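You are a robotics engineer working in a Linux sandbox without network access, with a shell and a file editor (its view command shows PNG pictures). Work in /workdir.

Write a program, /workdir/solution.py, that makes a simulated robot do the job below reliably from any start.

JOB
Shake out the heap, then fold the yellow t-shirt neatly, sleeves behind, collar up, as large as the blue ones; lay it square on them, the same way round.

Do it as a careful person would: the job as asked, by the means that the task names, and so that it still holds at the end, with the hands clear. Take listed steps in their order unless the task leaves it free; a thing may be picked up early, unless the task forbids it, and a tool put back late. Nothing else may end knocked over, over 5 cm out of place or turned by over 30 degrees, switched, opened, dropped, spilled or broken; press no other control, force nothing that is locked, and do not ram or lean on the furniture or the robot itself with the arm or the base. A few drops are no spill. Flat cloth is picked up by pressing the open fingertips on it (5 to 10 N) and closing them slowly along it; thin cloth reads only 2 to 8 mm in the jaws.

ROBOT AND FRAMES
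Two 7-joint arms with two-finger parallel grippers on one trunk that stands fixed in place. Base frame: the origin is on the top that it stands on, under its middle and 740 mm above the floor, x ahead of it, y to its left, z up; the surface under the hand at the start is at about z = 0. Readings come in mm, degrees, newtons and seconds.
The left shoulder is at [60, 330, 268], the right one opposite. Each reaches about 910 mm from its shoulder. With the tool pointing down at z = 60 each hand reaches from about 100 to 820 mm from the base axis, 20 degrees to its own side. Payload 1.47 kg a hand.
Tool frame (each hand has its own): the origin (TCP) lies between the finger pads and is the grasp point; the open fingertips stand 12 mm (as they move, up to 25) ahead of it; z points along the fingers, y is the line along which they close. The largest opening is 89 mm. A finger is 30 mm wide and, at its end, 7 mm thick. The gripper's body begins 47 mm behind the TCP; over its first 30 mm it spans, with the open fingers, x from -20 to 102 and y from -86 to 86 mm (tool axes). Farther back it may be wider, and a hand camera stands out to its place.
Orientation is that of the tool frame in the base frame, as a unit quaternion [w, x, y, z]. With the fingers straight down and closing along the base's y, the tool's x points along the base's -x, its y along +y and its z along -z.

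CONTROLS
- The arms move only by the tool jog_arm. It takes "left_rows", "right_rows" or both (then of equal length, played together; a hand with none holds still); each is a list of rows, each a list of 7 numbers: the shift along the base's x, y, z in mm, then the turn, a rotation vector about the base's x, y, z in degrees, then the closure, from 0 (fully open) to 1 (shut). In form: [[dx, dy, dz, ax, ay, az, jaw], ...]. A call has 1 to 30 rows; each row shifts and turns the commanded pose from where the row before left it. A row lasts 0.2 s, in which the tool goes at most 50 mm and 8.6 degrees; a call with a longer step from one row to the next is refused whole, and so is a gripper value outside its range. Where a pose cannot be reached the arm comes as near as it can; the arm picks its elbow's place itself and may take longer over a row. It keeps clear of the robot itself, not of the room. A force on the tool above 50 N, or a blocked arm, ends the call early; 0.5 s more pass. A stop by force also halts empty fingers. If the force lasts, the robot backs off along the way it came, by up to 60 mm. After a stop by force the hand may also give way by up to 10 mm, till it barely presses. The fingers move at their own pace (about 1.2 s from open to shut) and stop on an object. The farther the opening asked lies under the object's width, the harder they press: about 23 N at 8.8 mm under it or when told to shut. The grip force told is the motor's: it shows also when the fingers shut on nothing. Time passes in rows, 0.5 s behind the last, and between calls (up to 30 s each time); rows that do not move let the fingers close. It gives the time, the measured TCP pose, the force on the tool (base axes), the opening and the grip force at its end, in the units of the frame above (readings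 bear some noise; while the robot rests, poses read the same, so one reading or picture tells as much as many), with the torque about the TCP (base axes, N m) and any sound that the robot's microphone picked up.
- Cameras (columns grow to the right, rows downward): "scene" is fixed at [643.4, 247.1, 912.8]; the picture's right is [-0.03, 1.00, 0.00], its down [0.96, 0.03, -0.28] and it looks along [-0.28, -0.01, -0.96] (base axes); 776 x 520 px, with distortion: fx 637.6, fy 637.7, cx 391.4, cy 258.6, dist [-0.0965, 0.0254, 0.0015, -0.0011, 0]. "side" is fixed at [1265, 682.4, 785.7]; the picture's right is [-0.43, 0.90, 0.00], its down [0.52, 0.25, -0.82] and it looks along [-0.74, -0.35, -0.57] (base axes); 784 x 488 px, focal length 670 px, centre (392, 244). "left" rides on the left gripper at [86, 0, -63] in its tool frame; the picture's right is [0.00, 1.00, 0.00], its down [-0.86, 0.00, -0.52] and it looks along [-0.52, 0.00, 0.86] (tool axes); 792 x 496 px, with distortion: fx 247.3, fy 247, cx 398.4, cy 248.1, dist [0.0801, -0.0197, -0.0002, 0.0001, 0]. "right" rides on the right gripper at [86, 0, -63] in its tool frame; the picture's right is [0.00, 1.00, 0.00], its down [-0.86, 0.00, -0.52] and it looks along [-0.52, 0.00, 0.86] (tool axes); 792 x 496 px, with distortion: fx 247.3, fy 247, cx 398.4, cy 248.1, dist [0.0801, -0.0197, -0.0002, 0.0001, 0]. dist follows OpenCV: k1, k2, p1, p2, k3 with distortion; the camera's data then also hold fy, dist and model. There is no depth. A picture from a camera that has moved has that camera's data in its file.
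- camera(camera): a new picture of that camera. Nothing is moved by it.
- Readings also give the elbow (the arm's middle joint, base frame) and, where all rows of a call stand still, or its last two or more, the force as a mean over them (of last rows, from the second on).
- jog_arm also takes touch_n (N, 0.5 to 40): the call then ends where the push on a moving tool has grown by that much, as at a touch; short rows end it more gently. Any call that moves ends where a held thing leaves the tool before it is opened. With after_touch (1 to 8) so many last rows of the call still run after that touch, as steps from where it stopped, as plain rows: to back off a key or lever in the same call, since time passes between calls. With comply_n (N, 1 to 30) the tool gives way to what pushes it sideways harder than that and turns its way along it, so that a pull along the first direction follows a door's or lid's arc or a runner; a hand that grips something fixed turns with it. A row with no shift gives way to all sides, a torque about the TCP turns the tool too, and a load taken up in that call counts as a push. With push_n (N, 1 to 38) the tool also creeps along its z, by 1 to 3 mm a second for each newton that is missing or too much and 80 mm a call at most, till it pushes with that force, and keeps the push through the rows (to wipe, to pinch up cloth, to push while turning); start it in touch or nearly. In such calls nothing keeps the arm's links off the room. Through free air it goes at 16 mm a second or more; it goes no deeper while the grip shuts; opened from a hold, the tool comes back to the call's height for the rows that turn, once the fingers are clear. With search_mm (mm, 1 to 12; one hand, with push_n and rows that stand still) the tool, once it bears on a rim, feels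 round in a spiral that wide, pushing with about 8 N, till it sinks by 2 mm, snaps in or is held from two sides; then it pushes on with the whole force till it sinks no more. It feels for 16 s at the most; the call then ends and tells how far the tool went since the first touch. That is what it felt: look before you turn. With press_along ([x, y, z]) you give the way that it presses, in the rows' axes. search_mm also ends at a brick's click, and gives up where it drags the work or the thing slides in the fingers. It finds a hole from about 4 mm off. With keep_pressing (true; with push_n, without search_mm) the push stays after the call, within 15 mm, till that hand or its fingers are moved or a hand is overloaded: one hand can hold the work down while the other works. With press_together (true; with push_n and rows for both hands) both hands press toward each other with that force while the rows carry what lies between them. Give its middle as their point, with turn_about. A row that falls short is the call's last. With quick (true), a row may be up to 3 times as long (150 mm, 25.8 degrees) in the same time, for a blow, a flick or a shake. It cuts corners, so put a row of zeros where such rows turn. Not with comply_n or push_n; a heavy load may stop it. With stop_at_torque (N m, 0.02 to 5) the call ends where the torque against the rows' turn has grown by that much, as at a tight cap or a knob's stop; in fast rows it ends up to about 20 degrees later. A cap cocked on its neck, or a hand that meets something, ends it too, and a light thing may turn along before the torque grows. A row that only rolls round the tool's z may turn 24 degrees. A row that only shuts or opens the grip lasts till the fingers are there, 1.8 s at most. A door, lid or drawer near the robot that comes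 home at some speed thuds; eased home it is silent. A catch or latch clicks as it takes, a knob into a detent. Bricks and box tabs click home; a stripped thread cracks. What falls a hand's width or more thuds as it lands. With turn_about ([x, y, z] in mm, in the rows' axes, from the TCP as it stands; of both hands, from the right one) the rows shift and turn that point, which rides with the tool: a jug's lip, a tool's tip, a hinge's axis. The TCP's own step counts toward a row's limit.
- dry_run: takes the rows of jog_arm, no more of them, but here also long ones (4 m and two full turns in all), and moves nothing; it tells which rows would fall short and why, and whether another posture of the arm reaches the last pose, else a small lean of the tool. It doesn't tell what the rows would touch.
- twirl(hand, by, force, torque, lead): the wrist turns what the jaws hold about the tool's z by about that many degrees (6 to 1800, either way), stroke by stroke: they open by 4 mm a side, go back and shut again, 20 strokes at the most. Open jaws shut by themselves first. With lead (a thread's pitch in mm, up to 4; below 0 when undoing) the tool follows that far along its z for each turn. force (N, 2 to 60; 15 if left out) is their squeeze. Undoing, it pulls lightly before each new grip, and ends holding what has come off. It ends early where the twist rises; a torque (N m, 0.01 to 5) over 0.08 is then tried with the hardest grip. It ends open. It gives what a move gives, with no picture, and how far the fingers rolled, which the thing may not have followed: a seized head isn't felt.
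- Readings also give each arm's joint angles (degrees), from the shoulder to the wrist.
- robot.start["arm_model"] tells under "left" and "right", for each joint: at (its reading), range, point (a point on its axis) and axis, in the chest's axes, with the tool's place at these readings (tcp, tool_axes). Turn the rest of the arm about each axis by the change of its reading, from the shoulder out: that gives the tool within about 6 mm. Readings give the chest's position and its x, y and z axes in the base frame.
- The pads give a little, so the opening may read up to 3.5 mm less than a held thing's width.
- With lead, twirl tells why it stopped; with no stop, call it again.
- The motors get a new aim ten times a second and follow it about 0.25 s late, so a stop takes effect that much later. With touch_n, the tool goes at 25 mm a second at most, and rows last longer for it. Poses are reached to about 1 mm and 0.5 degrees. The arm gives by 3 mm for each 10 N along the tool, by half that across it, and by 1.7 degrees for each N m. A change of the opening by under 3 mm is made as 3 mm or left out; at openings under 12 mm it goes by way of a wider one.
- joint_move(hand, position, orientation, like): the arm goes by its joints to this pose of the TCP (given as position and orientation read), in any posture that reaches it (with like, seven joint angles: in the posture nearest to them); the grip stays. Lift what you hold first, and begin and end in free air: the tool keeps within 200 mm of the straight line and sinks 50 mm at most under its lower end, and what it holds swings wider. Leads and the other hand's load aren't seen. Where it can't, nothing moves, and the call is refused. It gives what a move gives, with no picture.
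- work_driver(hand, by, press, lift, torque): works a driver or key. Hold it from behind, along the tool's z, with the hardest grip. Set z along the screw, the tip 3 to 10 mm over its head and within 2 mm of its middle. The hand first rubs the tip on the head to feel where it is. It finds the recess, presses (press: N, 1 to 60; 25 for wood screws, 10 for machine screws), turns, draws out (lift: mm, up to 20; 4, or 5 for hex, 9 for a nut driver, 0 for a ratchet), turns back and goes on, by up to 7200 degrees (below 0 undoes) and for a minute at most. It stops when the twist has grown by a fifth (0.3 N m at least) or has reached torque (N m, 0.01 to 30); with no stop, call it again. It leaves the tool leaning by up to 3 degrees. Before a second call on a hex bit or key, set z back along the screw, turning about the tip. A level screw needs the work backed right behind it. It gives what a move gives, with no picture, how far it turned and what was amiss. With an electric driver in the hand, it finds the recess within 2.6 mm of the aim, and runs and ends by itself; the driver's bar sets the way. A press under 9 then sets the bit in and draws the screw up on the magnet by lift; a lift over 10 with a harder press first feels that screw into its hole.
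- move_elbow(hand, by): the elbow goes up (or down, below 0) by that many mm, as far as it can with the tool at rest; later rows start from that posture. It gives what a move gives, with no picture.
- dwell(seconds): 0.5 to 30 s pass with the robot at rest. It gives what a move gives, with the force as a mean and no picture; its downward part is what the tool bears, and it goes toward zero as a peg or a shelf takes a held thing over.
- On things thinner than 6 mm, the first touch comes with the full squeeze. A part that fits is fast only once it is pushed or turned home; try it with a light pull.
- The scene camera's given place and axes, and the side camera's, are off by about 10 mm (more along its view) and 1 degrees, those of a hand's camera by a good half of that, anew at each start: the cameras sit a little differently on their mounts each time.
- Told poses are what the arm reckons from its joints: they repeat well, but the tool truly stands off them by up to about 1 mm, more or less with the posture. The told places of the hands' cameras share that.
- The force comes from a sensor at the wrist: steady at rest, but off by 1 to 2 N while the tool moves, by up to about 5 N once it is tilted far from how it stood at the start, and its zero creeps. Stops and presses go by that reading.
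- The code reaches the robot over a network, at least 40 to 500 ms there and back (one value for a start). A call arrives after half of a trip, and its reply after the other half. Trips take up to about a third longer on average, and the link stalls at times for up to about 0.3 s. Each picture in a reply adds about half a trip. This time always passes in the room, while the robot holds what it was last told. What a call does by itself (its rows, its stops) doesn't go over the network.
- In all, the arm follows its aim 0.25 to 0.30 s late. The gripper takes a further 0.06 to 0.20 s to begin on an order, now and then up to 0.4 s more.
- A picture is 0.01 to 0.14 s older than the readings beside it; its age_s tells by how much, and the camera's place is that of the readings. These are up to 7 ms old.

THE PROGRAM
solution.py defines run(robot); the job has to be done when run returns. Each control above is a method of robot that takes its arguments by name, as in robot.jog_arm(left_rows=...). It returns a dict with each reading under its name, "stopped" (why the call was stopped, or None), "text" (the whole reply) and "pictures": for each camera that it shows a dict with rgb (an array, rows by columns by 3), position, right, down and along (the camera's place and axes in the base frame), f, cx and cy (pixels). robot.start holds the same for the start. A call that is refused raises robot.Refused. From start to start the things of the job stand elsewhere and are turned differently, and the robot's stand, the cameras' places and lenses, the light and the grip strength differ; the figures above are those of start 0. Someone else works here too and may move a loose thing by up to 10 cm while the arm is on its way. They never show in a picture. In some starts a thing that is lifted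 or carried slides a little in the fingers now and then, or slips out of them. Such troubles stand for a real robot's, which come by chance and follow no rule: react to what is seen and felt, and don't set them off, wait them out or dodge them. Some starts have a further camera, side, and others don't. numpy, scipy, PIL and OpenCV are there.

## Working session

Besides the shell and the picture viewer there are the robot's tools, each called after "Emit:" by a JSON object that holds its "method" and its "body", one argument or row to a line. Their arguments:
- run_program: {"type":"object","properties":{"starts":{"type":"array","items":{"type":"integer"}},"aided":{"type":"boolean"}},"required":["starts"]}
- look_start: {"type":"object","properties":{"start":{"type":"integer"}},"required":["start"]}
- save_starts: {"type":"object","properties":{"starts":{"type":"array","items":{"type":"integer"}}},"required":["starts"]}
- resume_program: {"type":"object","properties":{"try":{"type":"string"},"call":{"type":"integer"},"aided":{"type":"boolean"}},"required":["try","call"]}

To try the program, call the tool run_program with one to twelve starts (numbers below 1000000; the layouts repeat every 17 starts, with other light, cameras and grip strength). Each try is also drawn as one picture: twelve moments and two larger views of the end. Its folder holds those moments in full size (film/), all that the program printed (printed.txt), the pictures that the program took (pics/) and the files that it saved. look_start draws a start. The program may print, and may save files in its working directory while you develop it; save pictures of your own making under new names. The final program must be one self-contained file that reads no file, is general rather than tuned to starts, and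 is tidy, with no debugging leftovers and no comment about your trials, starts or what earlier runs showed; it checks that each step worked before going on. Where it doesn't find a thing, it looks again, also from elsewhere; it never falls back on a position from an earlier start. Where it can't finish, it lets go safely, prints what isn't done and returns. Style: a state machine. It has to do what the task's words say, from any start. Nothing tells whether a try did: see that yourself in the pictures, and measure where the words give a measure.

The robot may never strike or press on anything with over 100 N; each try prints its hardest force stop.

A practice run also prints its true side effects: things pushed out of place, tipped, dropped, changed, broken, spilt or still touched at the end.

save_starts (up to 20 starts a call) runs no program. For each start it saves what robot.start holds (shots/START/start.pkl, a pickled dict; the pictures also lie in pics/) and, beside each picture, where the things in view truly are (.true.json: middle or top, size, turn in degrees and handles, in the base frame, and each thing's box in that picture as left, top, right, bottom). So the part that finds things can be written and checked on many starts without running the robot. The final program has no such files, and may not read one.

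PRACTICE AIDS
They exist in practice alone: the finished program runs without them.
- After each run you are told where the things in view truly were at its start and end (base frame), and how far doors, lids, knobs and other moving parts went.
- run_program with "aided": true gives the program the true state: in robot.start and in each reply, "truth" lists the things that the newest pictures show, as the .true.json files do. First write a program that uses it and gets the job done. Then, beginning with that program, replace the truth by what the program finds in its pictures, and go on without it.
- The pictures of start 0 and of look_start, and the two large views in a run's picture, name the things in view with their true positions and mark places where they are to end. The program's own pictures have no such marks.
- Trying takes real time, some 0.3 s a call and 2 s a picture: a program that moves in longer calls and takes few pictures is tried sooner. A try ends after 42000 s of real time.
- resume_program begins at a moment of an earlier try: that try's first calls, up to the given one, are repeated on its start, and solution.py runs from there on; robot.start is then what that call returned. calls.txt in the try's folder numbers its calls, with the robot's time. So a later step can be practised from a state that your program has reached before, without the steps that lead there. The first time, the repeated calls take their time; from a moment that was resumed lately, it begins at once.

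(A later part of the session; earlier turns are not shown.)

```bash
cd /workdir; export OPENBLAS_NUM_THREADS=1; cat > /tmp/e1.py <<'EOF'
import sys; sys.path.insert(0,'/workdir/dev')
from ed import edit
edit('src/a_geom.py',
('''class NoWay(Trouble):''','''class Slip(Trouble):
    """The cloth has left a hand."""


class NoWay(Trouble):'''))
edit('src/b_arm.py',
('''    the hands together along x, y and z and turn them about their middle by as much as they may roam."""

    def __init__(self, position, yaw, roll, pitch, swing, lean=0 * UP, roam=(0, 0, 0, 0)):
        self.position, self.yaw = np.array(position, float), float(yaw)
        self.loose, self.lean, self.roam = (roll, pitch, swing), lean, roam
''','''    the hands together along x, y and z and turn them about their middle by as much as they may roam.
    A key that leaves no turn open gets what the key before it gets."""

    def __init__(self, position, yaw, loose=(0, 0, 0), lean=0 * UP, roam=(0, 0, 0, 0)):
        self.position, self.yaw = np.array(position, float), float(yaw)
        self.loose, self.lean, self.roam = loose, lean, roam
'''),
('''        self.count = count = len(self.roam)
''','''        self.count = count = len(self.roam)
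        self.leads = np.maximum.accumulate(np.arange(count) * self.loose[self.hands[0]].any(1))
'''),
('''        turns = numbers[:, 1:1 + 3 * self.count].reshape(-1, self.count, 3) * self.loose[hand]
        roams = numbers[:, -4 * self.count:].reshape(-1, self.count, 4) * self.roam
''','''        turns = (numbers[:, 1:1 + 3 * self.count].reshape(-1, self.count, 3) * self.loose[hand])[:, self.leads]
        roams = (numbers[:, -4 * self.count:].reshape(-1, self.count, 4) * self.roam)[:, self.leads]
'''))
edit('src/c_body.py',
('''def poses(courses, index):
    return {hand: course.pose(index) for hand, course in courses.items()}


''',''),
('''    def along(self, courses, keys, speed):
        for key in keys:
            self.to(poses(courses, key), speed)
        return self
''','''    def along(self, course, stages, speeds):
        for stage, speed in zip(stages, np.broadcast_to(speeds, len(stages))):
            self.to(course.poses(stage), speed)
        return self
'''),
('''            if reply["stopped"] and "touch_n" not in options:
''','''            if "left the tool" in (reply["stopped"] or ""):
                raise Slip("the cloth has slipped out of a hand")
            if reply["stopped"] and "touch_n" not in options:
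'''))
s=open('src/e_moves.py').read()
a=s.index('    # ---- pinching and carrying')
s=s[:a]+'''    # ---- pinching and carrying

    def hands_for(self, grips):
        """Ways to give one grip or two to the hands: the easier first, with its cost."""
        places = np.array([[grip.middle] for grip in grips])
        if len(grips) == 1:
            ways = [(self.reach[hand].path_cost(places[0]), {hand: grips[0]}) for hand in HANDS]
        else:
            ways = zip(self.pair_cost(places, places[::-1]), (dict(zip(HANDS, grips)), dict(zip(HANDS, grips[::-1]))))
        return sorted((way for way in ways if way[0] < 38), key=lambda way: way[0])

    def plan(self, grips, *designs):
        """The best course that begins with these grips, or None.
        A design gives the keys after the pinch from a hand's name and its yaw there."""
        drafts = []
        for design, *yaws in itertools.product(designs, *(grip.yaws(self.bases[hand]) for hand, grip in grips.items())):
            keys = {hand: grips[hand].keys(yaw, self.bases[hand]) + design(hand, yaw) for hand, yaw in zip(grips, yaws)}
            drafts.append(Course(self.planner, lean_apart(keys)).draft())
        drafts.sort(key=lambda course: course.cost)
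        for done, course in enumerate(drafts[:3], 1):
            if course.polish().strain < 3 * done:
                break
        best = min(drafts, key=lambda course: course.cost + 1e6 * (course.strain > 10))
        return best if best.strain <= 10 else None

    def approach(self, course):
        """Bring the hands to the course's first key, and an idle one out of the way."""
        goals = {hand: postures[0] for hand, postures in course.postures.items()}
        if len(goals) == 1:
            hand, = goals
            goals = {other(hand): self.aside(other(hand), course.postures[hand]), **goals}
            if goals[other(hand)] is None:
                raise Trouble("there is no place for the idle arm")
        self.travel(goals)
        if not self.go_on(course, 0):
            raise Trouble("the arms cannot do the move from the postures they took")

    def go_on(self, course, key):
        return course.go_on(key, {hand: self.body.posture(hand) for hand in course.hands})

    def pinch(self, grips, course):
        """Come down to the course's second key, press lightly and shut the jaws."""
        down, openings = course.poses(1), {hand: grip.opening for hand, grip in grips.items()}
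        near = {hand: (place + (sag(frame, openings[hand]) - sag(frame, 8.0)) * UP, frame)
                for hand, (place, frame) in down.items()}
        above = {hand: (place + 25 * UP, frame) for hand, (place, frame) in near.items()}
        Rows(self.body, grips).to(above, 150, openings, 3).to(near, 125).play()
        inward = {hand: frame[:, 1] * (frame[:, 1] @ (grips[hand].held - grips[hand].middle)) * [1, 1, 0]
                  for hand, (_, frame) in down.items()}
        Rows(self.body, grips).rest(3).by(inward, opening=0.0).play(push_n=PINCH_FORCE, press_along=[0, 0, -1])

    def holding(self, least=1.0):
        """The hands that have at least so much cloth between shut jaws."""
        return [hand for hand in HANDS if self.body.opening[hand] < 1 and self.body.width(hand) > least]

    def carry(self, course, stages, speeds, homeward=False):
        """Go through stages of the course. If the cloth slips from one hand, the other lays it down all the same:
        at the course's end or, if homeward, where it was taken."""
        held = self.holding()
        try:
            Rows(self.body, course.hands).along(course, stages, speeds).play()
            if self.holding() != held:
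                raise Slip("the cloth is no longer in the jaws")
        except Slip:
            if self.holding():
                hand = course.hands[0]
                key = int(min(stages, key=lambda stage: norm(course.poses(stage)[hand][0] - self.body.pose(hand)[0])))
                rest = range(key, 1, -1) if homeward else range(key, course.count - 2)
                Rows(self.body, course.hands).along(course, rest, 300).play()
                self.let_go(course, *((0.8, 0) if homeward else ()))
            raise

    def stretch(self, course, key):
        """Move the hands apart to a key's span, or till the cloth is taut, and narrow the rest of the course by as much.
        If the arms cannot go on so close together, one of them lets go."""
        wanted, rows = course.poses(key), Rows(self.body, HANDS)
        rows.by({hand: wanted[hand][0] - self.body.pose(hand)[0] for hand in HANDS}, 50).play(touch_n=TAUT)
        short = norm(wanted["left"][0] - wanted["right"][0]) - norm(self.body.pose("left")[0] - self.body.pose("right")[0])
        planned = dict(course.places)
        for hand in HANDS:
            course.places[hand] = planned[hand] + unit(planned[other(hand)] - planned[hand]) * short / 2
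        if not self.go_on(course, key):
            Rows(self.body, [min(HANDS, key=self.body.width)]).by(0 * UP, opening=40.0).play()
            course.places = planned
            self.go_on(course, key)

    def let_go(self, course, *stages):
        """Open a little, stroke the pinched cloth flat on the way to the last key but one, and leave by the last."""
        stroke, leave = (course.poses(stage) for stage in stages or (course.count - 2, course.count - 1))
        gap = max(self.body.width(hand) for hand in course.hands) + 20
        rise = {hand: (sag(frame, gap + 6) - sag(frame, 0) + 0.5) * UP for hand, (_, frame) in stroke.items()}
        (Rows(self.body, course.hands).by(rise, opening=gap, least=2)
         .to({hand: (place + rise[hand], frame) for hand, (place, frame) in stroke.items()}, 120)
         .to(leave, 250, WIDEST).play())

    def let_go_anywhere(self):
        """After a trouble: lower what hangs from the hands, open them and rise clear of the table."""
        body = self.body
        busy = [hand for hand in HANDS if body.opening[hand] < WIDEST - 5 or body.pose(hand)[0][2] < HOVER - 15]
        if not busy:
            return
        heights = {hand: body.pose(hand)[0][2] for hand in busy}
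        down = {hand: self.vertical(hand, min(HOVER - heights[hand], 0) * bool(self.holding())) + UP for hand in busy}
        Rows(body, busy).by(down).by(2 * UP, opening={hand: max(body.opening[hand], 40) for hand in busy}, least=3).play()
        up = {hand: self.vertical(hand, max(HOVER + 20 - body.pose(hand)[0][2], 0)) + UP for hand in busy}
        Rows(body, busy).by(up, 150).by(2 * UP, opening=WIDEST, least=2).play()

    def vertical(self, hand, wanted):
        """As much of a shift straight up or down as the arm has room for."""
        arm, others, q = self.body.arms[hand], self.body.spheres(other(hand)), self.body.posture(hand)[None]
        (place, frame), reached = arm.pose(q), 0.0
        allowed = max(self.planner.strain(hand, q, np.zeros(1), others)[0] + 2, 12)
        for shift in np.linspace(0, wanted, 9)[1:]:
            q, miss = arm.follow(q, place + shift * UP, frame, 3)
            if self.planner.strain(hand, q, miss, others)[0] > allowed:
                break
            reached = shift
        return reached * UP
'''
open('src/e_moves.py','w').write(s)
edit('src/e_moves.py',
('PINCH_FORCE, TAUT = 5.0, 3.5','PINCH_FORCE, TAUT = 5.0, 3.0'),
('''        return [Key(self.middle + UP * HOVER, yaw, 12, pitch + 10, self.play + 10, lean),
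                Key(self.middle, yaw, 0, pitch, self.play, lean)]
''','''        return [Key(self.middle + UP * HOVER, yaw, (12, pitch + 10, self.play + 10), lean),
                Key(self.middle, yaw, (0, pitch, self.play), lean)]
'''),
('''    for pair in zip(*keys.values()) if len(keys) == 2 else ():
''','''    for rank, pair in enumerate(zip(*keys.values()) if len(keys) == 2 else ()):
'''),
('''            key.lean = key.lean + (lean if key.roll else (lean @ heading(key.yaw)) * heading(key.yaw))
''','''            key.lean = key.lean + ((lean @ heading(key.yaw)) * heading(key.yaw) if rank == 1 else lean)
    return keys
'''),
('''        self.posts = [(np.zeros(3), 46.0)] + [(base, 52.0) for base in self.bases.values()]
''',''),
('''        gaps = [norm((points - post)[..., :2]) - radius - 12 for post, radius in self.posts]
''','''        gaps = [norm(points[..., :2] - post[:2]) - post[2] - 12 for post in self.planner.posts[:3]]
'''),
('''        strain = self.planner.strain(hand, q, miss)
''','''        strain = self.planner.strain(hand, q, miss)
'''),
('''        busy = self.body.arms[other(hand)].spheres(np.r_[postures, (postures[1:] + postures[:-1]) / 2])[:, 4:]
''','''        busy = self.body.arms[other(hand)].spheres(postures)[:, 4:]
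'''),
('''body.posture(other(hand)), goals[other(hand)], 5)''','''body.posture(other(hand)), goals[other(hand)], 9)'''),
)
EOF
python /tmp/e1.py; sed -n '/def draft/,/return self$/p' src/b_arm.py
```

```text
    def draft(self, count=64):
        """Settle the numbers roughly: draw some round an easy lean, and pair the best of each hand."""
        rng, settings = self.planner.rng, np.zeros((count, len(self.play)))
        for hand in self.hands:
            away, loose = self.places[hand] - self.planner.arms[hand].base, np.maximum(self.loose[hand], 1)
            easy = np.einsum("kab,ka->kb", tool_down(self.yaws[hand]), easy_lean(away)[:, None] * heading(bearing(away) - 90))
            drift = (0.85 * rng.normal(size=(count, 1, 3)) + 0.35 * rng.normal(size=(count, self.count, 3))) * np.linspace(0, 1.5, count)[:, None, None]
            turns = np.clip(easy / loose, -1, 1) + 0.5 * drift * np.minimum(loose, 50) / loose
            settings[:, self.numbers[hand][:1 + turns[0].size]] = np.c_[0.45 * rng.normal(size=count), turns.reshape(count, -1)]
        settings = np.clip(settings, -1, 1) * (self.play > 0)
        residuals, pairs = self.judge(settings)[0], np.zeros((7 ** len(self.hands), len(self.play)))
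        for hand, ranks in zip(self.hands, np.indices([7] * len(self.hands))):
            best = np.argsort((residuals[hand] ** 2).sum(1))[ranks.ravel()]
            pairs[:, self.numbers[hand]] = settings[best][:, self.numbers[hand]]
        self.choose(pairs)
        return self
```

```bash
cd /workdir; ls q/done; for f in $(ls q/done/*.py | sort -V | tail -5); do echo "== $f"; cat $f | cut -c1-260; done; grep -h -E "^BOX|EXPERIMENT" runs/01[678]*/printed.txt; ls runs/017* runs/018*
```

```text
01.py
02.py
10.py
12.py
21.py
22.py
23.py
24.py
25.py
26.py
== q/done/22.py
L=X(robot,1,(287,59,164))
if hasattr(robot,'c'): L.see('start',F1.at(pattern())[pattern()[:,1]<330])
else: L.outline=pickle.load(open(glob.glob('/workdir/runs/012*/see_start.pkl')[0],'rb'))[0]
F=fit_pattern(L.outline,pattern()[pattern()[:,1]<230],[F1]); print(F.origin,F.angle)
spot=Frame([258,380,0],344); hh_lay2(L,F,spot); L.see('laid',spot.at(pattern()))
sp=Spread(L.outline,L.views,1); F=sp.frame; print('SPREAD',F.origin,F.angle,np.array(sp.flaws)*10,sp.face,getattr(sp,'contrast',None)); folds={}
for side in(1,-1):
    for n in range(3):
        ups,outs=side_profile(L.outline,F,side)
        if outs.max()<120: break
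        if n==0: k=(outs-500*((ups<290)|(ups>400))).argmax(); g=Grip(F.at([side*(outs[k]-3),ups[k]])+3*UP,side*F.side)
        else: k=(outs-ups/20).argmax(); g=Grip(F.at([side*outs[k],ups[k]+6])+3*UP,side*F.side,np.clip((outs[k]-107)/2.2,8,11))
        x,y=F.local(g.held); fold2(L,[g],[F.at([side*min(214-side*x,side*x-10),y])+(15+10*(n==0 and side<0))*UP],f's{side}_{n}')
        L.see(f's{side}_{n}',F.at(pattern()),6); F=refit(L,F,folds,side)
    folds[side]=np.median(side_profile(L.outline,F,side)[1])
F=refit(L,F,folds,0); F=Frame(F.at([(folds[1]-folds[-1])/2,0]),F.angle)
g=[Grip(F.at([x,200+L.outline.extent(F.at((x,200)),F.up)])+5*UP,F.up,12) for x in(86,-86)]
fold2(L,g,[mirror(F,x,1,236,26) for x in g],'half',height=8,speed=240,snap=True); L.see('half',ring(F.at([0,117]),190),15,half=220)
b=L.outline.box().facing(F.angle+180); print('BOX',b.origin,b.angle,b.size); L.side('packet')
h=L.handler; pile=L.room.pile; g=Grip(b.origin-b.up*L.outline.extent(b.origin,-b.up)+5*UP,-b.up,14); goal=pile.at([0,-116+30])
g,c=h.plan_any([o for _,o in h.hands_for([(g,(goal,-pile.up,41))])],hang_keys); describe(c); L.take(g,c,15)
L.rows(c).along(c,[2],120).play(); L.snap('dragged',[*c,L.cam])
L.rows(c).along(c,[3,4],220).play(); L.grip('hang'); L.snap('hang',[*HANDS,'scene',L.cam])
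L.rows(c).along(c,[5,6],200).rest(2).along(c,[7,8,9],200).play(); L.snap('laid',[*c,L.cam]); let_go2(L,c)
L.see('pile',ring(pile.origin,190),55,half=220); b=L.outline.box().facing(pile.angle); print('BOX',pile.local(b.origin),b.angle-pile.angle,b.size); L.side('end')
== q/done/23.py
L=X(robot,1,(287,59,164))
if hasattr(robot,'c'): L.see('start',F1.at(pattern())[pattern()[:,1]<330])
else: L.outline=pickle.load(open(glob.glob('/workdir/runs/014*/see_start.pkl')[0],'rb'))[0]
F=fit_pattern(L.outline,pattern()[pattern()[:,1]<230],[F1]); print(F.origin,F.angle)
spot=Frame([258,380,0],344); hh_lay2(L,F,spot); L.see('laid',spot.at(pattern()))
sp=Spread(L.outline,L.views,1); F=sp.frame; print('SPREAD',F.origin,F.angle,np.array(sp.flaws)*10,sp.face,getattr(sp,'contrast',None)); folds={}
for side in(1,-1):
    for n in range(3):
        ups,outs=side_profile(L.outline,F,side)
        if outs.max()<120: break
        if n==0: k=(outs-500*((ups<290)|(ups>400))).argmax(); g=Grip(F.at([side*(outs[k]-3),ups[k]])+3*UP,side*F.side)
        else: k=(outs-ups/20).argmax(); g=Grip(F.at([side*outs[k],ups[k]+6])+3*UP,side*F.side,np.clip((outs[k]-107)/2.2,8,11))
        x,y=F.local(g.held); fold2(L,[g],[F.at([side*min(214-side*x,side*x-10),y])+(15+10*(n==0 and side<0))*UP],f's{side}_{n}')
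        L.see(f's{side}_{n}',F.at(pattern()),6); F=refit(L,F,folds,side)
    folds[side]=np.median(side_profile(L.outline,F,side)[1])
F=refit(L,F,folds,0); F=Frame(F.at([(folds[1]-folds[-1])/2,0]),F.angle)
g=[Grip(F.at([x,200+L.outline.extent(F.at((x,200)),F.up)])+5*UP,F.up,12) for x in(86,-86)]
fold2(L,g,[mirror(F,x,1,236,26) for x in g],'half',height=8,speed=240,snap=True); L.see('half',ring(F.at([0,117]),190),15,half=220)
b=L.outline.box().facing(F.angle+180); print('BOX',b.origin,b.angle,b.size); L.side('packet')
h=L.handler; pile=L.room.pile; g=Grip(b.origin-b.up*L.outline.extent(b.origin,-b.up)+5*UP,-b.up,14); goal=pile.at([0,-116+30])
g,c=h.plan_any([o for _,o in h.hands_for([(g,(goal,-pile.up,41))])],hang_keys); describe(c); L.take(g,c,15)
L.rows(c).along(c,[2],120).play(); L.snap('dragged',[*c,L.cam])
L.rows(c).along(c,[3,4],220).play(); L.grip('hang'); L.snap('hang',[*HANDS,'scene',L.cam])
L.rows(c).along(c,[5,6],200).rest(2).along(c,[7,8,9],200).play(); L.snap('laid',[*c,L.cam]); let_go2(L,c)
L.see('pile',ring(pile.origin,190),55,half=220); b=L.outline.box().facing(pile.angle); print('BOX',pile.local(b.origin),b.angle-pile.angle,b.size); L.side('end')
== q/done/24.py
L=X(robot,1,(287,59,164))
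if hasattr(robot,'c'): L.see('start',F1.at(pattern())[pattern()[:,1]<330])
else: L.outline=pickle.load(open(glob.glob('/workdir/runs/015*/see_start.pkl')[0],'rb'))[0]
F=fit_pattern(L.outline,pattern()[pattern()[:,1]<230],[F1]); print(F.origin,F.angle)
spot=Frame([258,380,0],344); hh_lay3(L,F,spot); L.see('laid',spot.at(pattern())); h=L.handler
sp=Spread(L.outline,L.views,1); F=sp.frame; print('SPREAD',F.origin,F.angle,np.array(sp.flaws)*10,sp.face,getattr(sp,'contrast',None)); folds={}
def job(F,side,what):
    ups,outs=side_profile(L.outline,F,side); hem=100-L.outline.extent(F.at([side*130,100]),-F.up)
    if what=='s': k=(outs-500*((ups<290)|(ups>400))).argmax(); g=Grip(F.at([side*(outs[k]-3),ups[k]])+3*UP,side*F.side)
    elif what=='h': g=Grip(F.at([side*L.outline.extent(F.at([0,hem+16]),side*F.side),hem+16])+3*UP,side*F.side,9)
    else: k=(outs-ups/20).argmax(); g=Grip(F.at([side*outs[k],ups[k]+6])+3*UP,side*F.side,np.clip((outs[k]-107)/2.2,8,11))
    x,y=F.local(g.held); return g,F.at([side*min(218-side*x,side*x-10),y])+(11+12*(what=='s' and side<0))*UP
for side in(1,-1):
    jobs=[job(F,side,w) for w in 'hs']
    todo=['hs'] if h.plan_any([o for _,o in h.hands_for(jobs)],fold_keys) else ['h','s']
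    for n,what in enumerate(todo+['x']):
        if what=='x' and side_profile(L.outline,F,side)[1].max()<124: break
        fold2(L,*zip(*[job(F,side,w) for w in what]),f's{side}_{what}')
        L.see(f's{side}_{what}',F.at(pattern()),6); F=refit(L,F,folds,side)
    folds[side]=np.median(side_profile(L.outline,F,side)[1])
F=refit(L,F,folds,0); F=Frame(F.at([(folds[1]-folds[-1])/2,0]),F.angle); hem=100-L.outline.extent(F.at([0,100]),-F.up)
for xs in((84,-84),(78,-78),(70,-84),(84,-70),(70,-70)):
    g=[Grip(F.at([x,200+L.outline.extent(F.at((x,200)),F.up)])+5*UP,F.up,12) for x in xs]; t=[mirror(F,x,1,237+hem/2,24) for x in g]
    if h.plan_any([o for _,o in h.hands_for(list(zip(g,t)))],fold_keys): break
fold2(L,g,t,'half',height=8,speed=240,snap=True); L.see('half',ring(F.at([0,117]),190),15,half=220)
b=L.outline.box().facing(F.angle+180); print('BOX',b.origin,b.angle,b.size); L.side('packet')
pile=L.room.pile; g=Grip(b.origin-b.up*L.outline.extent(b.origin,-b.up)+5*UP,-b.up,14); goal=pile.at([0,-116+30])
g,c=h.plan_any([o for _,o in h.hands_for([(g,(goal,-pile.up,41))])],hang_keys); describe(c); L.take(g,c,15)
L.rows(c).along(c,[2],120).play(); L.snap('dragged',[*c,L.cam])
L.rows(c).along(c,[3,4],220).play(); L.grip('hang'); L.snap('hang',[*HANDS,'scene',L.cam])
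L.rows(c).along(c,[5,6],200).rest(2).along(c,[7,8,9],200).play(); L.snap('laid',[*c,L.cam]); let_go2(L,c)
L.see('pile',ring(pile.origin,190),55,half=220); b=L.outline.box().facing(pile.angle); print('BOX',pile.local(b.origin),b.angle-pile.angle,b.size); L.side('end')
== q/done/25.py
L=X(robot,1,(287,59,164)); L.outline=pickle.load(open('/workdir/runs/016_start1/see_s-1_s.pkl','rb'))[0]; F=Frame([266.8,395.5,0],344.7); pile=L.room.pile
half(L,F); b=look_packet(L,'half',F.at([0,110]),F.angle+180)
try:
    tow(L,Grip(b.origin-b.up*L.outline.extent(b.origin,-b.up)+8*UP,-b.up,12),100,0,tag='mid'); b=look_packet(L,'mid',b.origin-100*b.up,b.angle)
except Exception: traceback.print_exc(file=sys.stdout); L.handler.let_go_anywhere()
try:
    g=corner_grip(L,b,(-1,-1)); tow(L,g,130,-15); b=look_packet(L,'tow',b.origin+130*g.outward,b.angle-8)
except Exception: traceback.print_exc(file=sys.stdout); L.handler.let_go_anywhere()
jobs=[(corner_grip(L,b,(s,1),45,15),(b,pile,41)) for s in(1,-1)]
do(L,best_plan(L.handler,jobs,lift_keys),'lift',15,260,[5]); b=look_packet(L,'pile',pile.origin,pile.angle,55); print(pile.local(b.origin))
== q/done/26.py
import lab
L=X(robot,1,(287,59,164)); L.outline=pickle.load(open('/workdir/runs/016_start1/see_s-1_s.pkl','rb'))[0]; F=Frame([266.8,395.5,0],344.7); pile=L.room.pile
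lab.fold_keys3=fold_keys4
half(L,F,over=35); b=look_packet(L,'half',F.at([0,110]),F.angle+180,22)
e=np.array([-L.outline.extent(b.origin,-b.side),0]); g=Grip(b.at(e)+8*UP,-b.side,14); held=b.local(g.held); st=b.toward(pile,np.linspace(0,1,6)); p=st.at(held[None])[:,0]
p[0]+=15*g.outward; p[:,2]=[45,72,72,68,64,58]
do(L,best_plan(L.handler,[(g,(p,st.angle+90))],track_keys),'side',20,150,[4]); b=look_packet(L,'pile',pile.origin,pile.angle,22); print(pile.local(b.origin))
EXPERIMENT 24.py 07:53:04
BOX [362.3 355.4   0. ] 162.76694708409184 [242.  213.1]
BOX [-9.9 26.6] -15.867189380151046 [182.8 206.6]
EXPERIMENT 25.py 08:51:36
BOX half [365.  357.2   0. ] 165.8 [251.  227.4]
BOX mid [487.1 329.    0. ] 166.2 [249.5 228. ]
BOX tow [575.8 200.1   0. ] 155.8 [252.2 232.2]
BOX pile [291.6  66.7   0. ] 164.0 [225.  199.3]
EXPERIMENT 26.py 09:23:55
BOX half [360.8 368.5   0. ] 164.6 [233.3 220.6]
BOX pile [286.6  59.7   0. ] 158.9 [246.5 209.9]
runs/017_start1:
c05_half.jpg
c08_mid.jpg
c11_tow.jpg
c17_pile.jpg
calls.txt
film
film.png
log.pkl
p01_half5_left.jpg
p02_half5_right.jpg
p03_half5_side.jpg
p04_half8_side.jpg
p06_half_side.jpg
p07_mid5_side.jpg
p09_mid_side.jpg
p10_tow5_side.jpg
p12_tow_side.jpg
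p13_lift5_left.jpg
p14_lift5_right.jpg
p15_lift5_side.jpg
p16_lift10_side.jpg
p18_pile_side.jpg
pics
printed.txt
see_half.pkl
see_mid.pkl
see_pile.pkl
see_tow.pkl
solution.py

runs/018_start1:
c05_half.jpg
c10_pile.jpg
calls.txt
film
film.png
log.pkl
p01_half5_left.jpg
p02_half5_right.jpg
p03_half5_side.jpg
p04_half8_side.jpg
p06_half_side.jpg
p07_side4_right.jpg
p08_side4_side.jpg
p09_side8_side.jpg
p11_pile_side.jpg
pics
printed.txt
see_half.pkl
see_pile.pkl
solution.py
```

```bash
cd /workdir; cat dev/sheet.py; python dev/sheet.py 4 400 'runs/017_start1/c*.jpg' 'runs/018_start1/c*.jpg' runs/017_start1/p18_pile_side.jpg runs/018_start1/p11_pile_side.jpg
```

```text
import sys,glob,cv2,numpy as np
def sheet(files,cols=6,size=300,out='/tmp/m.jpg'):
    ims=[cv2.resize(cv2.imread(f),(size,size),interpolation=cv2.INTER_AREA) for f in files]
    while len(ims)%cols: ims.append(ims[0]*0)
    cv2.imwrite(out,np.vstack([np.hstack(ims[i:i+cols]) for i in range(0,len(ims),cols)]))
if __name__=='__main__':
    sheet([f for p in sys.argv[3:] for f in sorted(glob.glob(p))],int(sys.argv[1]),int(sys.argv[2]))
```

View /tmp/m.jpg

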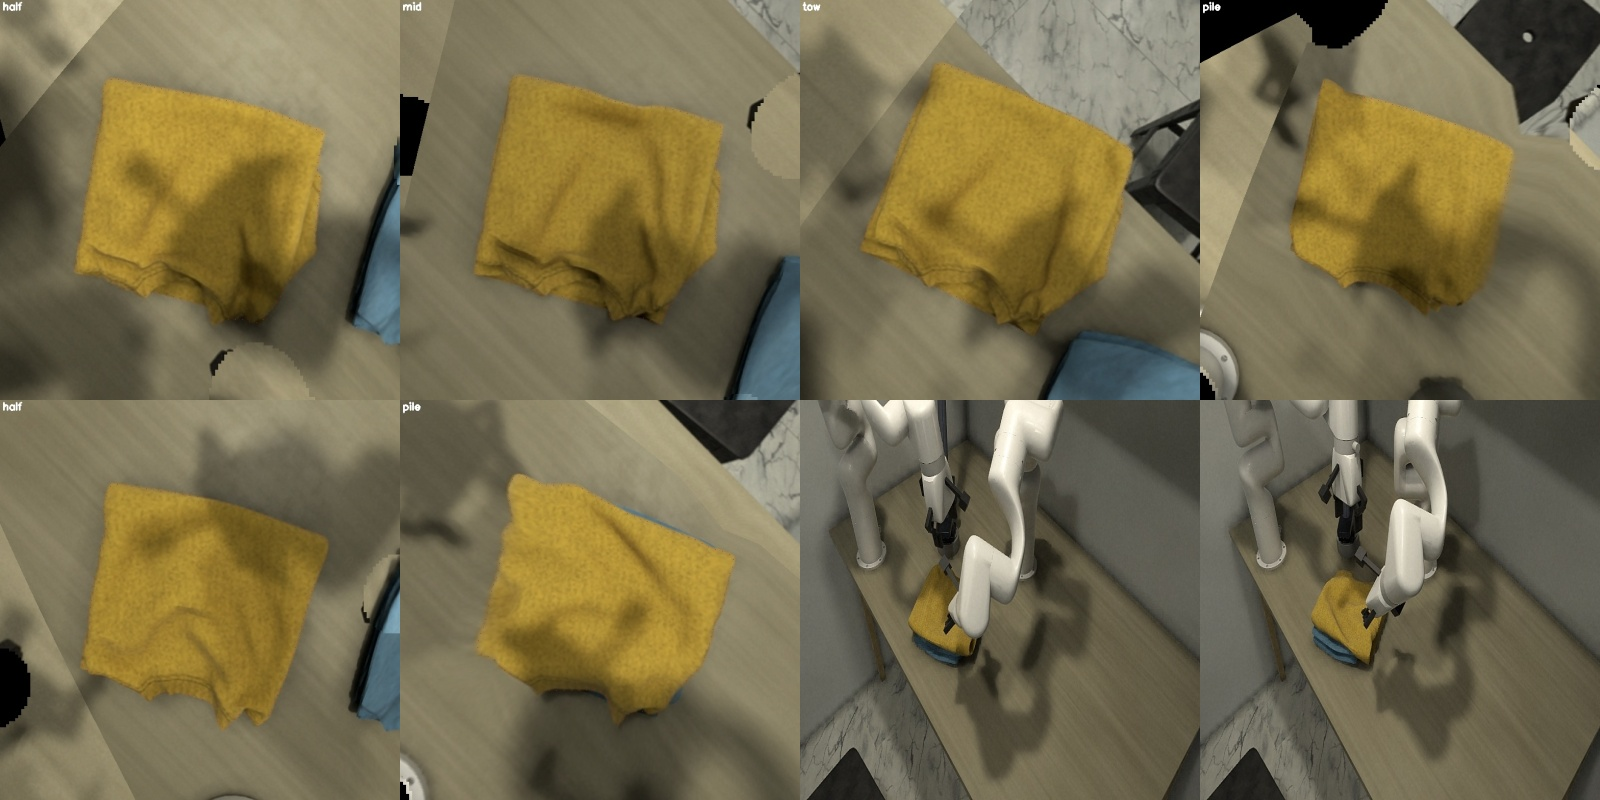

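```bash
cd /workdir; export OPENBLAS_NUM_THREADS=1; cat > src/f_plans.py <<'EOF'


# ---------------------------------------------------------------- planning the folds

FLAP_ROLL = 4.0         # a fold comes out this much beyond the line that the cloth is mirrored about
CREASE_ROLL = 15.0      # the length of cloth that the last fold takes up
STROKE = 28.0           # how far the fingers stroke on after letting go
# The arc of a fold: the shares of the way, of the height and of the hand's turn, and how far the fingers lean back.
FOLD_ARC = ((0.1, 0.48, 0.05, 0), (0.25, 0.9, 0.22, 5), (0.5, 1, 0.6, 14), (0.75, 0.87, 0.9, 20), (0.9, 0.43, 1, 24))


def leaning_key(place, yaw, back, base, loose, roam=(0, 0, 0, 0)):
    """A key with the fingers leaning along back. Far from the arm's foot the reach decides the lean instead."""
    forced = easy_lean(place - base)
    return Key(place, yaw, np.add(loose, (forced, forced, 0)), back * max(1 - forced / 30, 0), roam)


def closing_keys(place, yaw, ahead, base, swing=15):
    """Set the cloth down with the fingers leaning back, stroke on ahead and leave."""
    down = leaning_key(place, yaw, -24 * ahead, base, (26, 26, swing))
    beyond = place + STROKE * ahead
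    return [down, Key(beyond + 2 * UP, yaw, lean=down.lean), leaning_key(beyond + HOVER * UP, yaw, -12 * ahead, base, (35, 35, swing + 10))]


def fold_keys(grip, yaw, base, target, highest, pull):
    """Carry an edge over to the target, turning it as its mirror image turns and pulling it along the crease.
    The arc is as low as lets the cloth peel off the table without dragging."""
    way = target - grip.held
    height, crease = min(0.8 * max(norm(way[:2]) / 2, 28), highest), bearing(way) + 90
    twist, ahead = wrap(2 * (crease - bearing(grip.outward) - 90)), heading(2 * crease - bearing(grip.outward))
    arc = [leaning_key(grip.held + share * way + rise * height * UP + min(5 * share, 1) * pull, yaw + turned * twist,
                       -lean * ahead, base, (12 + lean + 0.12 * rise * height, 28, 15 + abs(twist) / 6))
           for share, rise, turned, lean in FOLD_ARC]
    return arc + closing_keys(target + pull / 2, yaw + twist, ahead, base, 15 + abs(twist) / 9)


def side_profile(outline, frame, side):
    """Places up the shirt, and how far out its edge lies at each."""
    ups = np.arange(14, 432, 8.0)
    return ups, np.array([outline.extent(frame.at((0, up)), side * frame.side) for up in ups])


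def hem_line(outline, frame, outs):
    """How far up the frame the hem lies, at these distances from the middle."""
    return 100 - np.median([outline.extent(frame.at((out, 100)), -frame.up) for out in outs])


class Folder:
    """Plans the folds from the shirt's outline."""

    def __init__(self, handler, size):
        self.handler, self.size = handler, size

    def plan(self, targets):
        """The course that takes one grip or two to their targets, or None."""
        for _, grips in self.handler.hands_for(list(targets)):
            course = self.handler.plan(grips, lambda hand, yaw: fold_keys(
                grips[hand], yaw, self.handler.bases[hand], *targets[grips[hand]]))
            if course:
                return course
        return None

    def side(self, outline, frame, side, line, second):
        """Courses that fold a side in along a line: by its hem and its sleeve, at once if both hands can reach,
        or else by where it still sticks out most."""
        ups, outs = side_profile(outline, frame, side)
        hem = hem_line(outline, frame, side * (line - np.array([15, 30]))) + 16
        sleeve, worst = (outs - 500 * (np.abs(ups - SLEEVE_TIP[1] - 5) > 55)).argmax(), (outs - ups / 20).argmax()
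        edges = [(outline.extent(frame.at((0, hem)), side * frame.side), hem, 9, 11),
                 (outs[sleeve] - 3, ups[sleeve], 11, 11 + 12 * second)]
        edges = ([edge for edge in edges if edge[0] > line + 28]
                 or [(outs[worst], ups[worst] + 6, np.clip((outs[worst] - line) / 2.2, 8, 11), 13)])
        targets = {}
        for out, up, depth, height in edges:
            grip = Grip(frame.at((side * out, up)) + 3 * UP, side * frame.side, depth)
            held = side * frame.local(grip.held)[0]
            targets[grip] = frame.at((side * min(2 * (line - FLAP_ROLL) - held, held - 10), up)) + height * UP, 100, 0 * UP
        both = self.plan(targets)
        courses = [both] if both or len(targets) == 1 else [self.plan({grip: targets[grip]}) for grip in targets]
        if not all(courses):
            raise NoWay("the arms cannot fold the side in where the shirt lies")
        return courses

    def half(self, outline, frame):
        """The course that brings the shoulders over onto the hem, and where the folded shirt will lie."""
        (ups, right), (_, left) = (side_profile(outline, frame, side) for side in (1, -1))
        slope, offset = np.polyfit(ups[2:-3], (right - left)[2:-3] / 2, 1)
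        frame = Frame(frame.at((offset, 0)), frame.angle - np.degrees(slope))
        hem = hem_line(outline, frame, (-80, -40, 0, 40, 80))
        top = 200 + np.mean([outline.extent(frame.at((side * NECK_SIDE[0], 200)), frame.up) for side in (1, -1)])
        crease = min(top - self.size[1], (hem + top) / 2) - CREASE_ROLL / 2
        targets = {}
        for side in (1, -1):
            outward = heading(frame.angle - 45 * side)
            grip = Grip(outline.tip(frame.at((side * self.size[0] / 2, top - 25)), outward) + 6 * UP, outward, 13)
            out, up = frame.local(grip.held)
            targets[grip] = frame.at((out, 2 * crease - up)) + 22 * UP, 68, 10 * side * frame.side
        course = self.plan(targets)
        if course is None:
            raise NoWay("the arms cannot fold the shirt in half where it lies")
        return course, Box(frame.at((0, crease - self.size[1] / 2 + 10)), frame.angle + 180, self.size)

    def cost(self, frames):
        """Roughly how hard the three folds are for shirts that lie flat in these frames."""
        def paths(held, targets):
            return [frames.at([a, np.add(a, b) / 2, b]) + [[0, 0, 5], [0, 0, 60], [0, 0, 15]] for a, b in zip(held, targets)]

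        def both(a, b):
            return np.minimum(self.handler.pair_cost(a, b), self.handler.pair_cost(b, a))

        cost = both(*paths([(85, 425), (-85, 425)], [(85, 20), (-85, 20)]))
        for side in (1, -1):
            pair = paths([(side * 150, 16), (side * 235, 345)], [(side * 30, 16), (side * -55, 345)])
            singly = sum(np.minimum(*(reach.path_cost(path) for reach in self.handler.reach.values())) for path in pair)
            cost = cost + np.minimum(both(*pair), singly + HANDLING)
        return cost
EOF
cat > /tmp/e2.py <<'EOF'
import sys; sys.path.insert(0,'/workdir/dev')
from ed import edit
edit('src/e_moves.py',
('''        best = min(drafts, key=lambda course: course.cost + 1e6 * (course.strain > 10))
''','''        best = min(drafts, key=lambda course: course.cost + 1e6 * (course.strain > 10))
        best.grips = grips
'''),
('''    def pinch(self, grips, course):
        """Come down to the course's second key, press lightly and shut the jaws."""
''','''    def pinch(self, course):
        """Come down to the course's second key, press lightly and shut the jaws."""
        grips = course.grips
'''),
('''        rows.by({hand: wanted[hand][0] - self.body.pose(hand)[0] for hand in HANDS}, 50).play(touch_n=TAUT)
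        short = norm(wanted["left"][0] - wanted["right"][0]) - norm(self.body.pose("left")[0] - self.body.pose("right")[0])
''','''        line = wanted["left"][0] - wanted["right"][0]
        ends = {hand: wanted[hand][0] + unit(line) * side * GIVE / 2 for hand, side in zip(HANDS, (1, -1))}
        rows.by({hand: ends[hand] - self.body.pose(hand)[0] for hand in HANDS}, 50).play(touch_n=TAUT)
        short = norm(line) + GIVE - norm(self.body.pose("left")[0] - self.body.pose("right")[0])
'''),
('PINCH_FORCE, TAUT = 5.0, 3.0\n','''PINCH_FORCE, TAUT = 5.0, 3.0
GIVE = 12.0                 # the hands come this much nearer again once the cloth is taut
HANDLING = 12.0             # the cost of having to take the shirt once more
'''))
edit('src/d_sight.py',
('''    def box(self, eye=None, height=0.0):''','''    def tip(self, near, outward):
        """The corner that points outward, near a point."""
        apart = norm(self.rim - at_height(near, 0))
        rim = self.rim[apart < max(60, apart.min() + 30)]
        out = rim @ outward
        middle = np.average(rim, 0, np.maximum(out - out.max() + 14, 0))
        return middle + outward * (out.max() - middle @ outward)

    def box(self, eye=None, height=0.0):'''),
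('''# The right half of the flat shirt's outline''','''def drawn(corners):
    """The outline of a polygon."""
    grid = Grid(corners.min(0) - 40, 2.0)
    mask = np.zeros(grid.index(corners.max(0) + 40).astype(int)[::-1], np.uint8)
    return Outline(grid, cv2.fillPoly(mask, [grid.index(corners).round().astype(np.int32)], 1) > 0)


# The right half of the flat shirt's outline'''),
('''    halves = []
    for side in (1, -1):''','''    ring = []
    for side in (1, -1):'''),
('''        corners = np.array([(0, 0), *corners, NECK_SIDE, NAPE]) * [side, 1]
        halves += [np.linspace(a, b, int(norm(b - a) / 15) + 1, endpoint=False) for a, b in zip(corners, corners[1:])]
    return np.concatenate(halves)
''','''        corners = np.array([(0, 0), *corners, NECK_SIDE, NAPE])[::side] * [side, 1]
        ring += [np.linspace(a, b, int(norm(b - a) / 15) + 1, endpoint=False) for a, b in zip(corners, corners[1:])]
    return np.concatenate(ring)
'''))
s=open('src/g_eyes.py').read()
a=s.index('def side_profile'); b=s.index('def packet_flaws')
open('src/g_eyes.py','w').write(s[:a]+s[b:])
edit('src/d_sight.py',('    ring = []\n','    pieces = []\n'),('        ring += [','        pieces += ['),('np.concatenate(ring)','np.concatenate(pieces)'))
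edit('src/b_arm.py',('self.settled = self.postures = self.strain = self.cost = None','self.grips = self.settled = self.postures = self.strain = self.cost = None'))
EOF
python /tmp/e2.py
mv src/h_holds.py src/i_job.py /tmp/ ; cat > dev/spots.py <<'EOF'
import sys; sys.path.insert(0,'/workdir/dev')
from lib import *
from mock0 import Kin
PILES={2:(-211,99,50),3:(-262,231,44),4:(-268,172,38),5:(-237,176,20),6:(-201,173,65),7:(-189,150,49),9:(-164,121,61),10:(-172,147,35),12:(-227,122,50),13:(-271,166,27),16:(-295,261,60),15:(-250,-420,45)}
SIZE=np.array([215.,244.])
def true_pile(i):
    k=Kin(i); b=[t for t in k.truth if 'blue' in t['name']]
    if b and i%17 not in(15,): return Box(b[0]['centre'],b[0]['yaw']+90,(210,233),41.)
    x,y,a=PILES[i%17]; return Box([x,y,0],a,(210,233),41.)
def handler(i):
    k=Kin(i); k.room.pile=true_pile(i); return Handler(Body(k),k.room)
def canvas(h):
    room=h.room; im=np.full((440,440,3),255,'u1'); px=lambda p:np.stack([220-p[...,1]/4.6,240-p[...,0]/4.6],-1).astype('i4')
    c=np.array([(room.end-a)*room.axes[0]+(room.wall-b)*room.axes[1] for a,b in((0,0),(1430,0),(1430,810),(0,810))]); cv2.fillPoly(im,[px(c)],(190,215,225)); cv2.line(im,px(c[0]),px(c[1]),(0,0,0),3)
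    for p in h.planner.posts: cv2.circle(im,px(p),int(p[2]/4.6),(60,60,60),-1)
    cv2.fillPoly(im,[px(room.pile.corners())],(200,140,60)); cv2.circle(im,px(room.pile.at([0,100])),4,(90,40,0),-1); return im,px
def describe(c,full=True):
    if not c: return print('  no course')
    print('  COURSE strain %.1f cost %.1f'%(c.strain,c.cost),len(c.stages),'stages')
    for k in range(c.count*full):
        print('    ',k,*['%s %s yaw %4.0f lean %2.0f to %4.0f |'%(h[0],p.round(),bearing(f[:,0]),np.degrees(np.arccos(-f[2,2])),bearing(f[:,2])) for h,(p,f) in c.poses(k).items()])
def sheet(ims,cols=3):
    while len(ims)%cols: ims.append(ims[0]*0)
    cv2.imwrite('/tmp/m.jpg',np.vstack([np.hstack(ims[i:i+cols]) for i in range(0,len(ims),cols)]))
EOF
cat > /tmp/t1.py <<'EOF'
import sys; sys.path.insert(0,'/workdir/dev')
from spots import *
for i,f in((1,Frame([258,380,0],344)),(3,Frame([580,0,0],210))):
    t=time.time(); h=handler(i); print('handler',time.time()-t); F=Folder(h,SIZE); folds={}
    for s in(1,-1):
        t=time.time(); cs=F.side(drawn(f.at(pattern(folds))),f,s,107,s<0); folds[s]=107; print(time.time()-t)
        for c in cs: describe(c,s>0)
    t=time.time(); c,b=F.half(drawn(f.at(pattern(folds))),f); print(time.time()-t); describe(c)
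EOF
python /tmp/t1.py
```

```text
handler 6.633948802947998
0.7815651893615723
  COURSE strain 0.7 cost 1.6 12 stages
     0 l [519.  49. 109.] yaw  -16 lean  6 to   92 | r [229. 221. 110.] yaw  160 lean  9 to   99 |
     1 l [519.  49.   4.] yaw  -17 lean  7 to  104 | r [229. 221.   5.] yaw  161 lean  8 to  112 |
     2 l [530.  87.  53.] yaw  -16 lean  3 to  154 | r [235. 241.  23.] yaw  162 lean  5 to  144 |
     3 l [541. 125.  96.] yaw  -16 lean  5 to -135 | r [239. 254.  40.] yaw  164 lean  6 to -162 |
     4 l [558. 187. 108.] yaw  -16 lean 10 to -119 | r [245. 277.  45.] yaw  162 lean  6 to -141 |
     5 l [576. 249.  97.] yaw  -15 lean 14 to -112 | r [251. 299.  42.] yaw  161 lean  6 to -135 |
     6 l [587. 286.  55.] yaw  -16 lean 17 to -112 | r [255. 312.  27.] yaw  158 lean  5 to -129 |
     7 l [594. 311.  13.] yaw  -15 lean 19 to -111 | r [258. 321.  12.] yaw  162 lean  4 to   94 |
     8 l [602. 338.  15.] yaw  -15 lean 19 to -111 | r [265. 348.  14.] yaw  162 lean  4 to   94 |
     9 l [602. 338. 117.] yaw  -17 lean 14 to -105 | r [265. 348. 119.] yaw  160 lean 20 to   87 |
0.7113690376281738
  COURSE strain 1.3 cost 9.0 12 stages
0.8267436027526855
  COURSE strain 0.2 cost 1.9 15 stages
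     0 l [709. 345. 115.] yaw  121 lean 18 to  -96 | r [660. 171. 117.] yaw   27 lean 25 to   62 |
     1 l [709. 345.   9.] yaw  119 lean 12 to  -91 | r [660. 171.  12.] yaw   30 lean 22 to   46 |
     2 l [657. 353.  44.] yaw  114 lean 14 to -101 | r [611. 191.  46.] yaw   34 lean 20 to   56 |
     3 l [597. 376.  76.] yaw   96 lean 17 to  -88 | r [549. 204.  76.] yaw   51 lean 18 to   55 |
     4 l [496. 404.  88.] yaw   64 lean 21 to  -88 | r [447. 233.  86.] yaw   84 lean 18 to   45 |
     5 l [395. 433.  83.] yaw   36 lean 27 to  -88 | r [346. 262.  81.] yaw  110 lean 20 to   45 |
     6 l [335. 451.  56.] yaw   28 lean 31 to  -91 | r [285. 279.  53.] yaw  120 lean 19 to   50 |
     7 l [293. 457.  30.] yaw   25 lean 35 to -102 | r [246. 295.  25.] yaw  121 lean 17 to   61 |
     8 l [279. 482.  30.] yaw   27 lean 27 to -101 | r [222. 282.  25.] yaw  121 lean 10 to   50 |
     9 l [279. 482. 134.] yaw   15 lean 36 to -102 | r [222. 282. 128.] yaw  120 lean 10 to   29 |
handler 5.617777109146118
0.8233239650726318
  COURSE strain 0.0 cost 1.6 12 stages
     0 l [485. 131. 109.] yaw -150 lean  7 to  -49 | r [160.  44. 109.] yaw   31 lean  6 to  -80 |
     1 l [485. 131.   4.] yaw -149 lean  6 to  -55 | r [160.  44.   5.] yaw   31 lean 10 to -111 |
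     2 l [496. 113.  22.] yaw -150 lean  1 to -113 | r [180.   9.  54.] yaw   30 lean  8 to -142 |
     3 l [503. 101.  39.] yaw -150 lean  5 to  131 | r [199. -25.  98.] yaw   31 lean 12 to -170 |
     4 l [514.  81.  45.] yaw -150 lean 10 to  121 | r [232. -82. 112.] yaw   31 lean 19 to  177 |
     5 l [526.  61.  42.] yaw -150 lean 13 to  116 | r [ 265. -139.  102.] yaw   31 lean 26 to  165 |
     6 l [533.  49.  27.] yaw -150 lean 15 to  115 | r [ 285. -173.   60.] yaw   31 lean 29 to  160 |
     7 l [537.  41.  13.] yaw -150 lean 17 to  114 | r [ 298. -196.   17.] yaw   31 lean 29 to  160 |
     8 l [551.  17.  15.] yaw -150 lean 17 to  114 | r [ 312. -220.   19.] yaw   31 lean 29 to  160 |
     9 l [551.  17. 117.] yaw -150 lean 13 to  115 | r [ 312. -220.  121.] yaw   34 lean 28 to  148 |
0.5083773136138916
  COURSE strain 0.0 cost 1.5 12 stages
1.0308027267456055
  COURSE strain 0.6 cost 6.4 15 stages
     0 l [ 151. -143.  112.] yaw   84 lean 16 to   -7 | r [ 240. -299.  121.] yaw   -4 lean 41 to  156 |
     1 l [ 151. -143.    7.] yaw   80 lean  6 to   13 | r [ 240. -299.   12.] yaw  -13 lean 22 to  150 |
     2 l [ 199. -121.   41.] yaw   85 lean 13 to   -7 | r [ 283. -268.   48.] yaw  -14 lean 30 to  155 |
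     3 l [252. -85.  74.] yaw   99 lean 15 to  -18 | r [ 340. -240.   78.] yaw  -35 lean 29 to  144 |
     4 l [343. -33.  86.] yaw  132 lean 14 to  -36 | r [ 432. -188.   89.] yaw  -71 lean 29 to  138 |
     5 l [434.  20.  80.] yaw  160 lean 14 to  -64 | r [ 523. -135.   84.] yaw  -97 lean 29 to  134 |
     6 l [489.  51.  53.] yaw  168 lean 15 to  -61 | r [ 578. -103.   56.] yaw -108 lean 29 to  127 |
     7 l [527.  68.  27.] yaw  169 lean 19 to  -30 | r [612. -78.  28.] yaw -112 lean 30 to  124 |
     8 l [535.  95.  27.] yaw  170 lean 12 to  -13 | r [639. -85.  28.] yaw -111 lean 22 to  126 |
     9 l [535.  95. 130.] yaw  170 lean 12 to    9 | r [639. -85. 131.] yaw -107 lean 19 to  122 |
```

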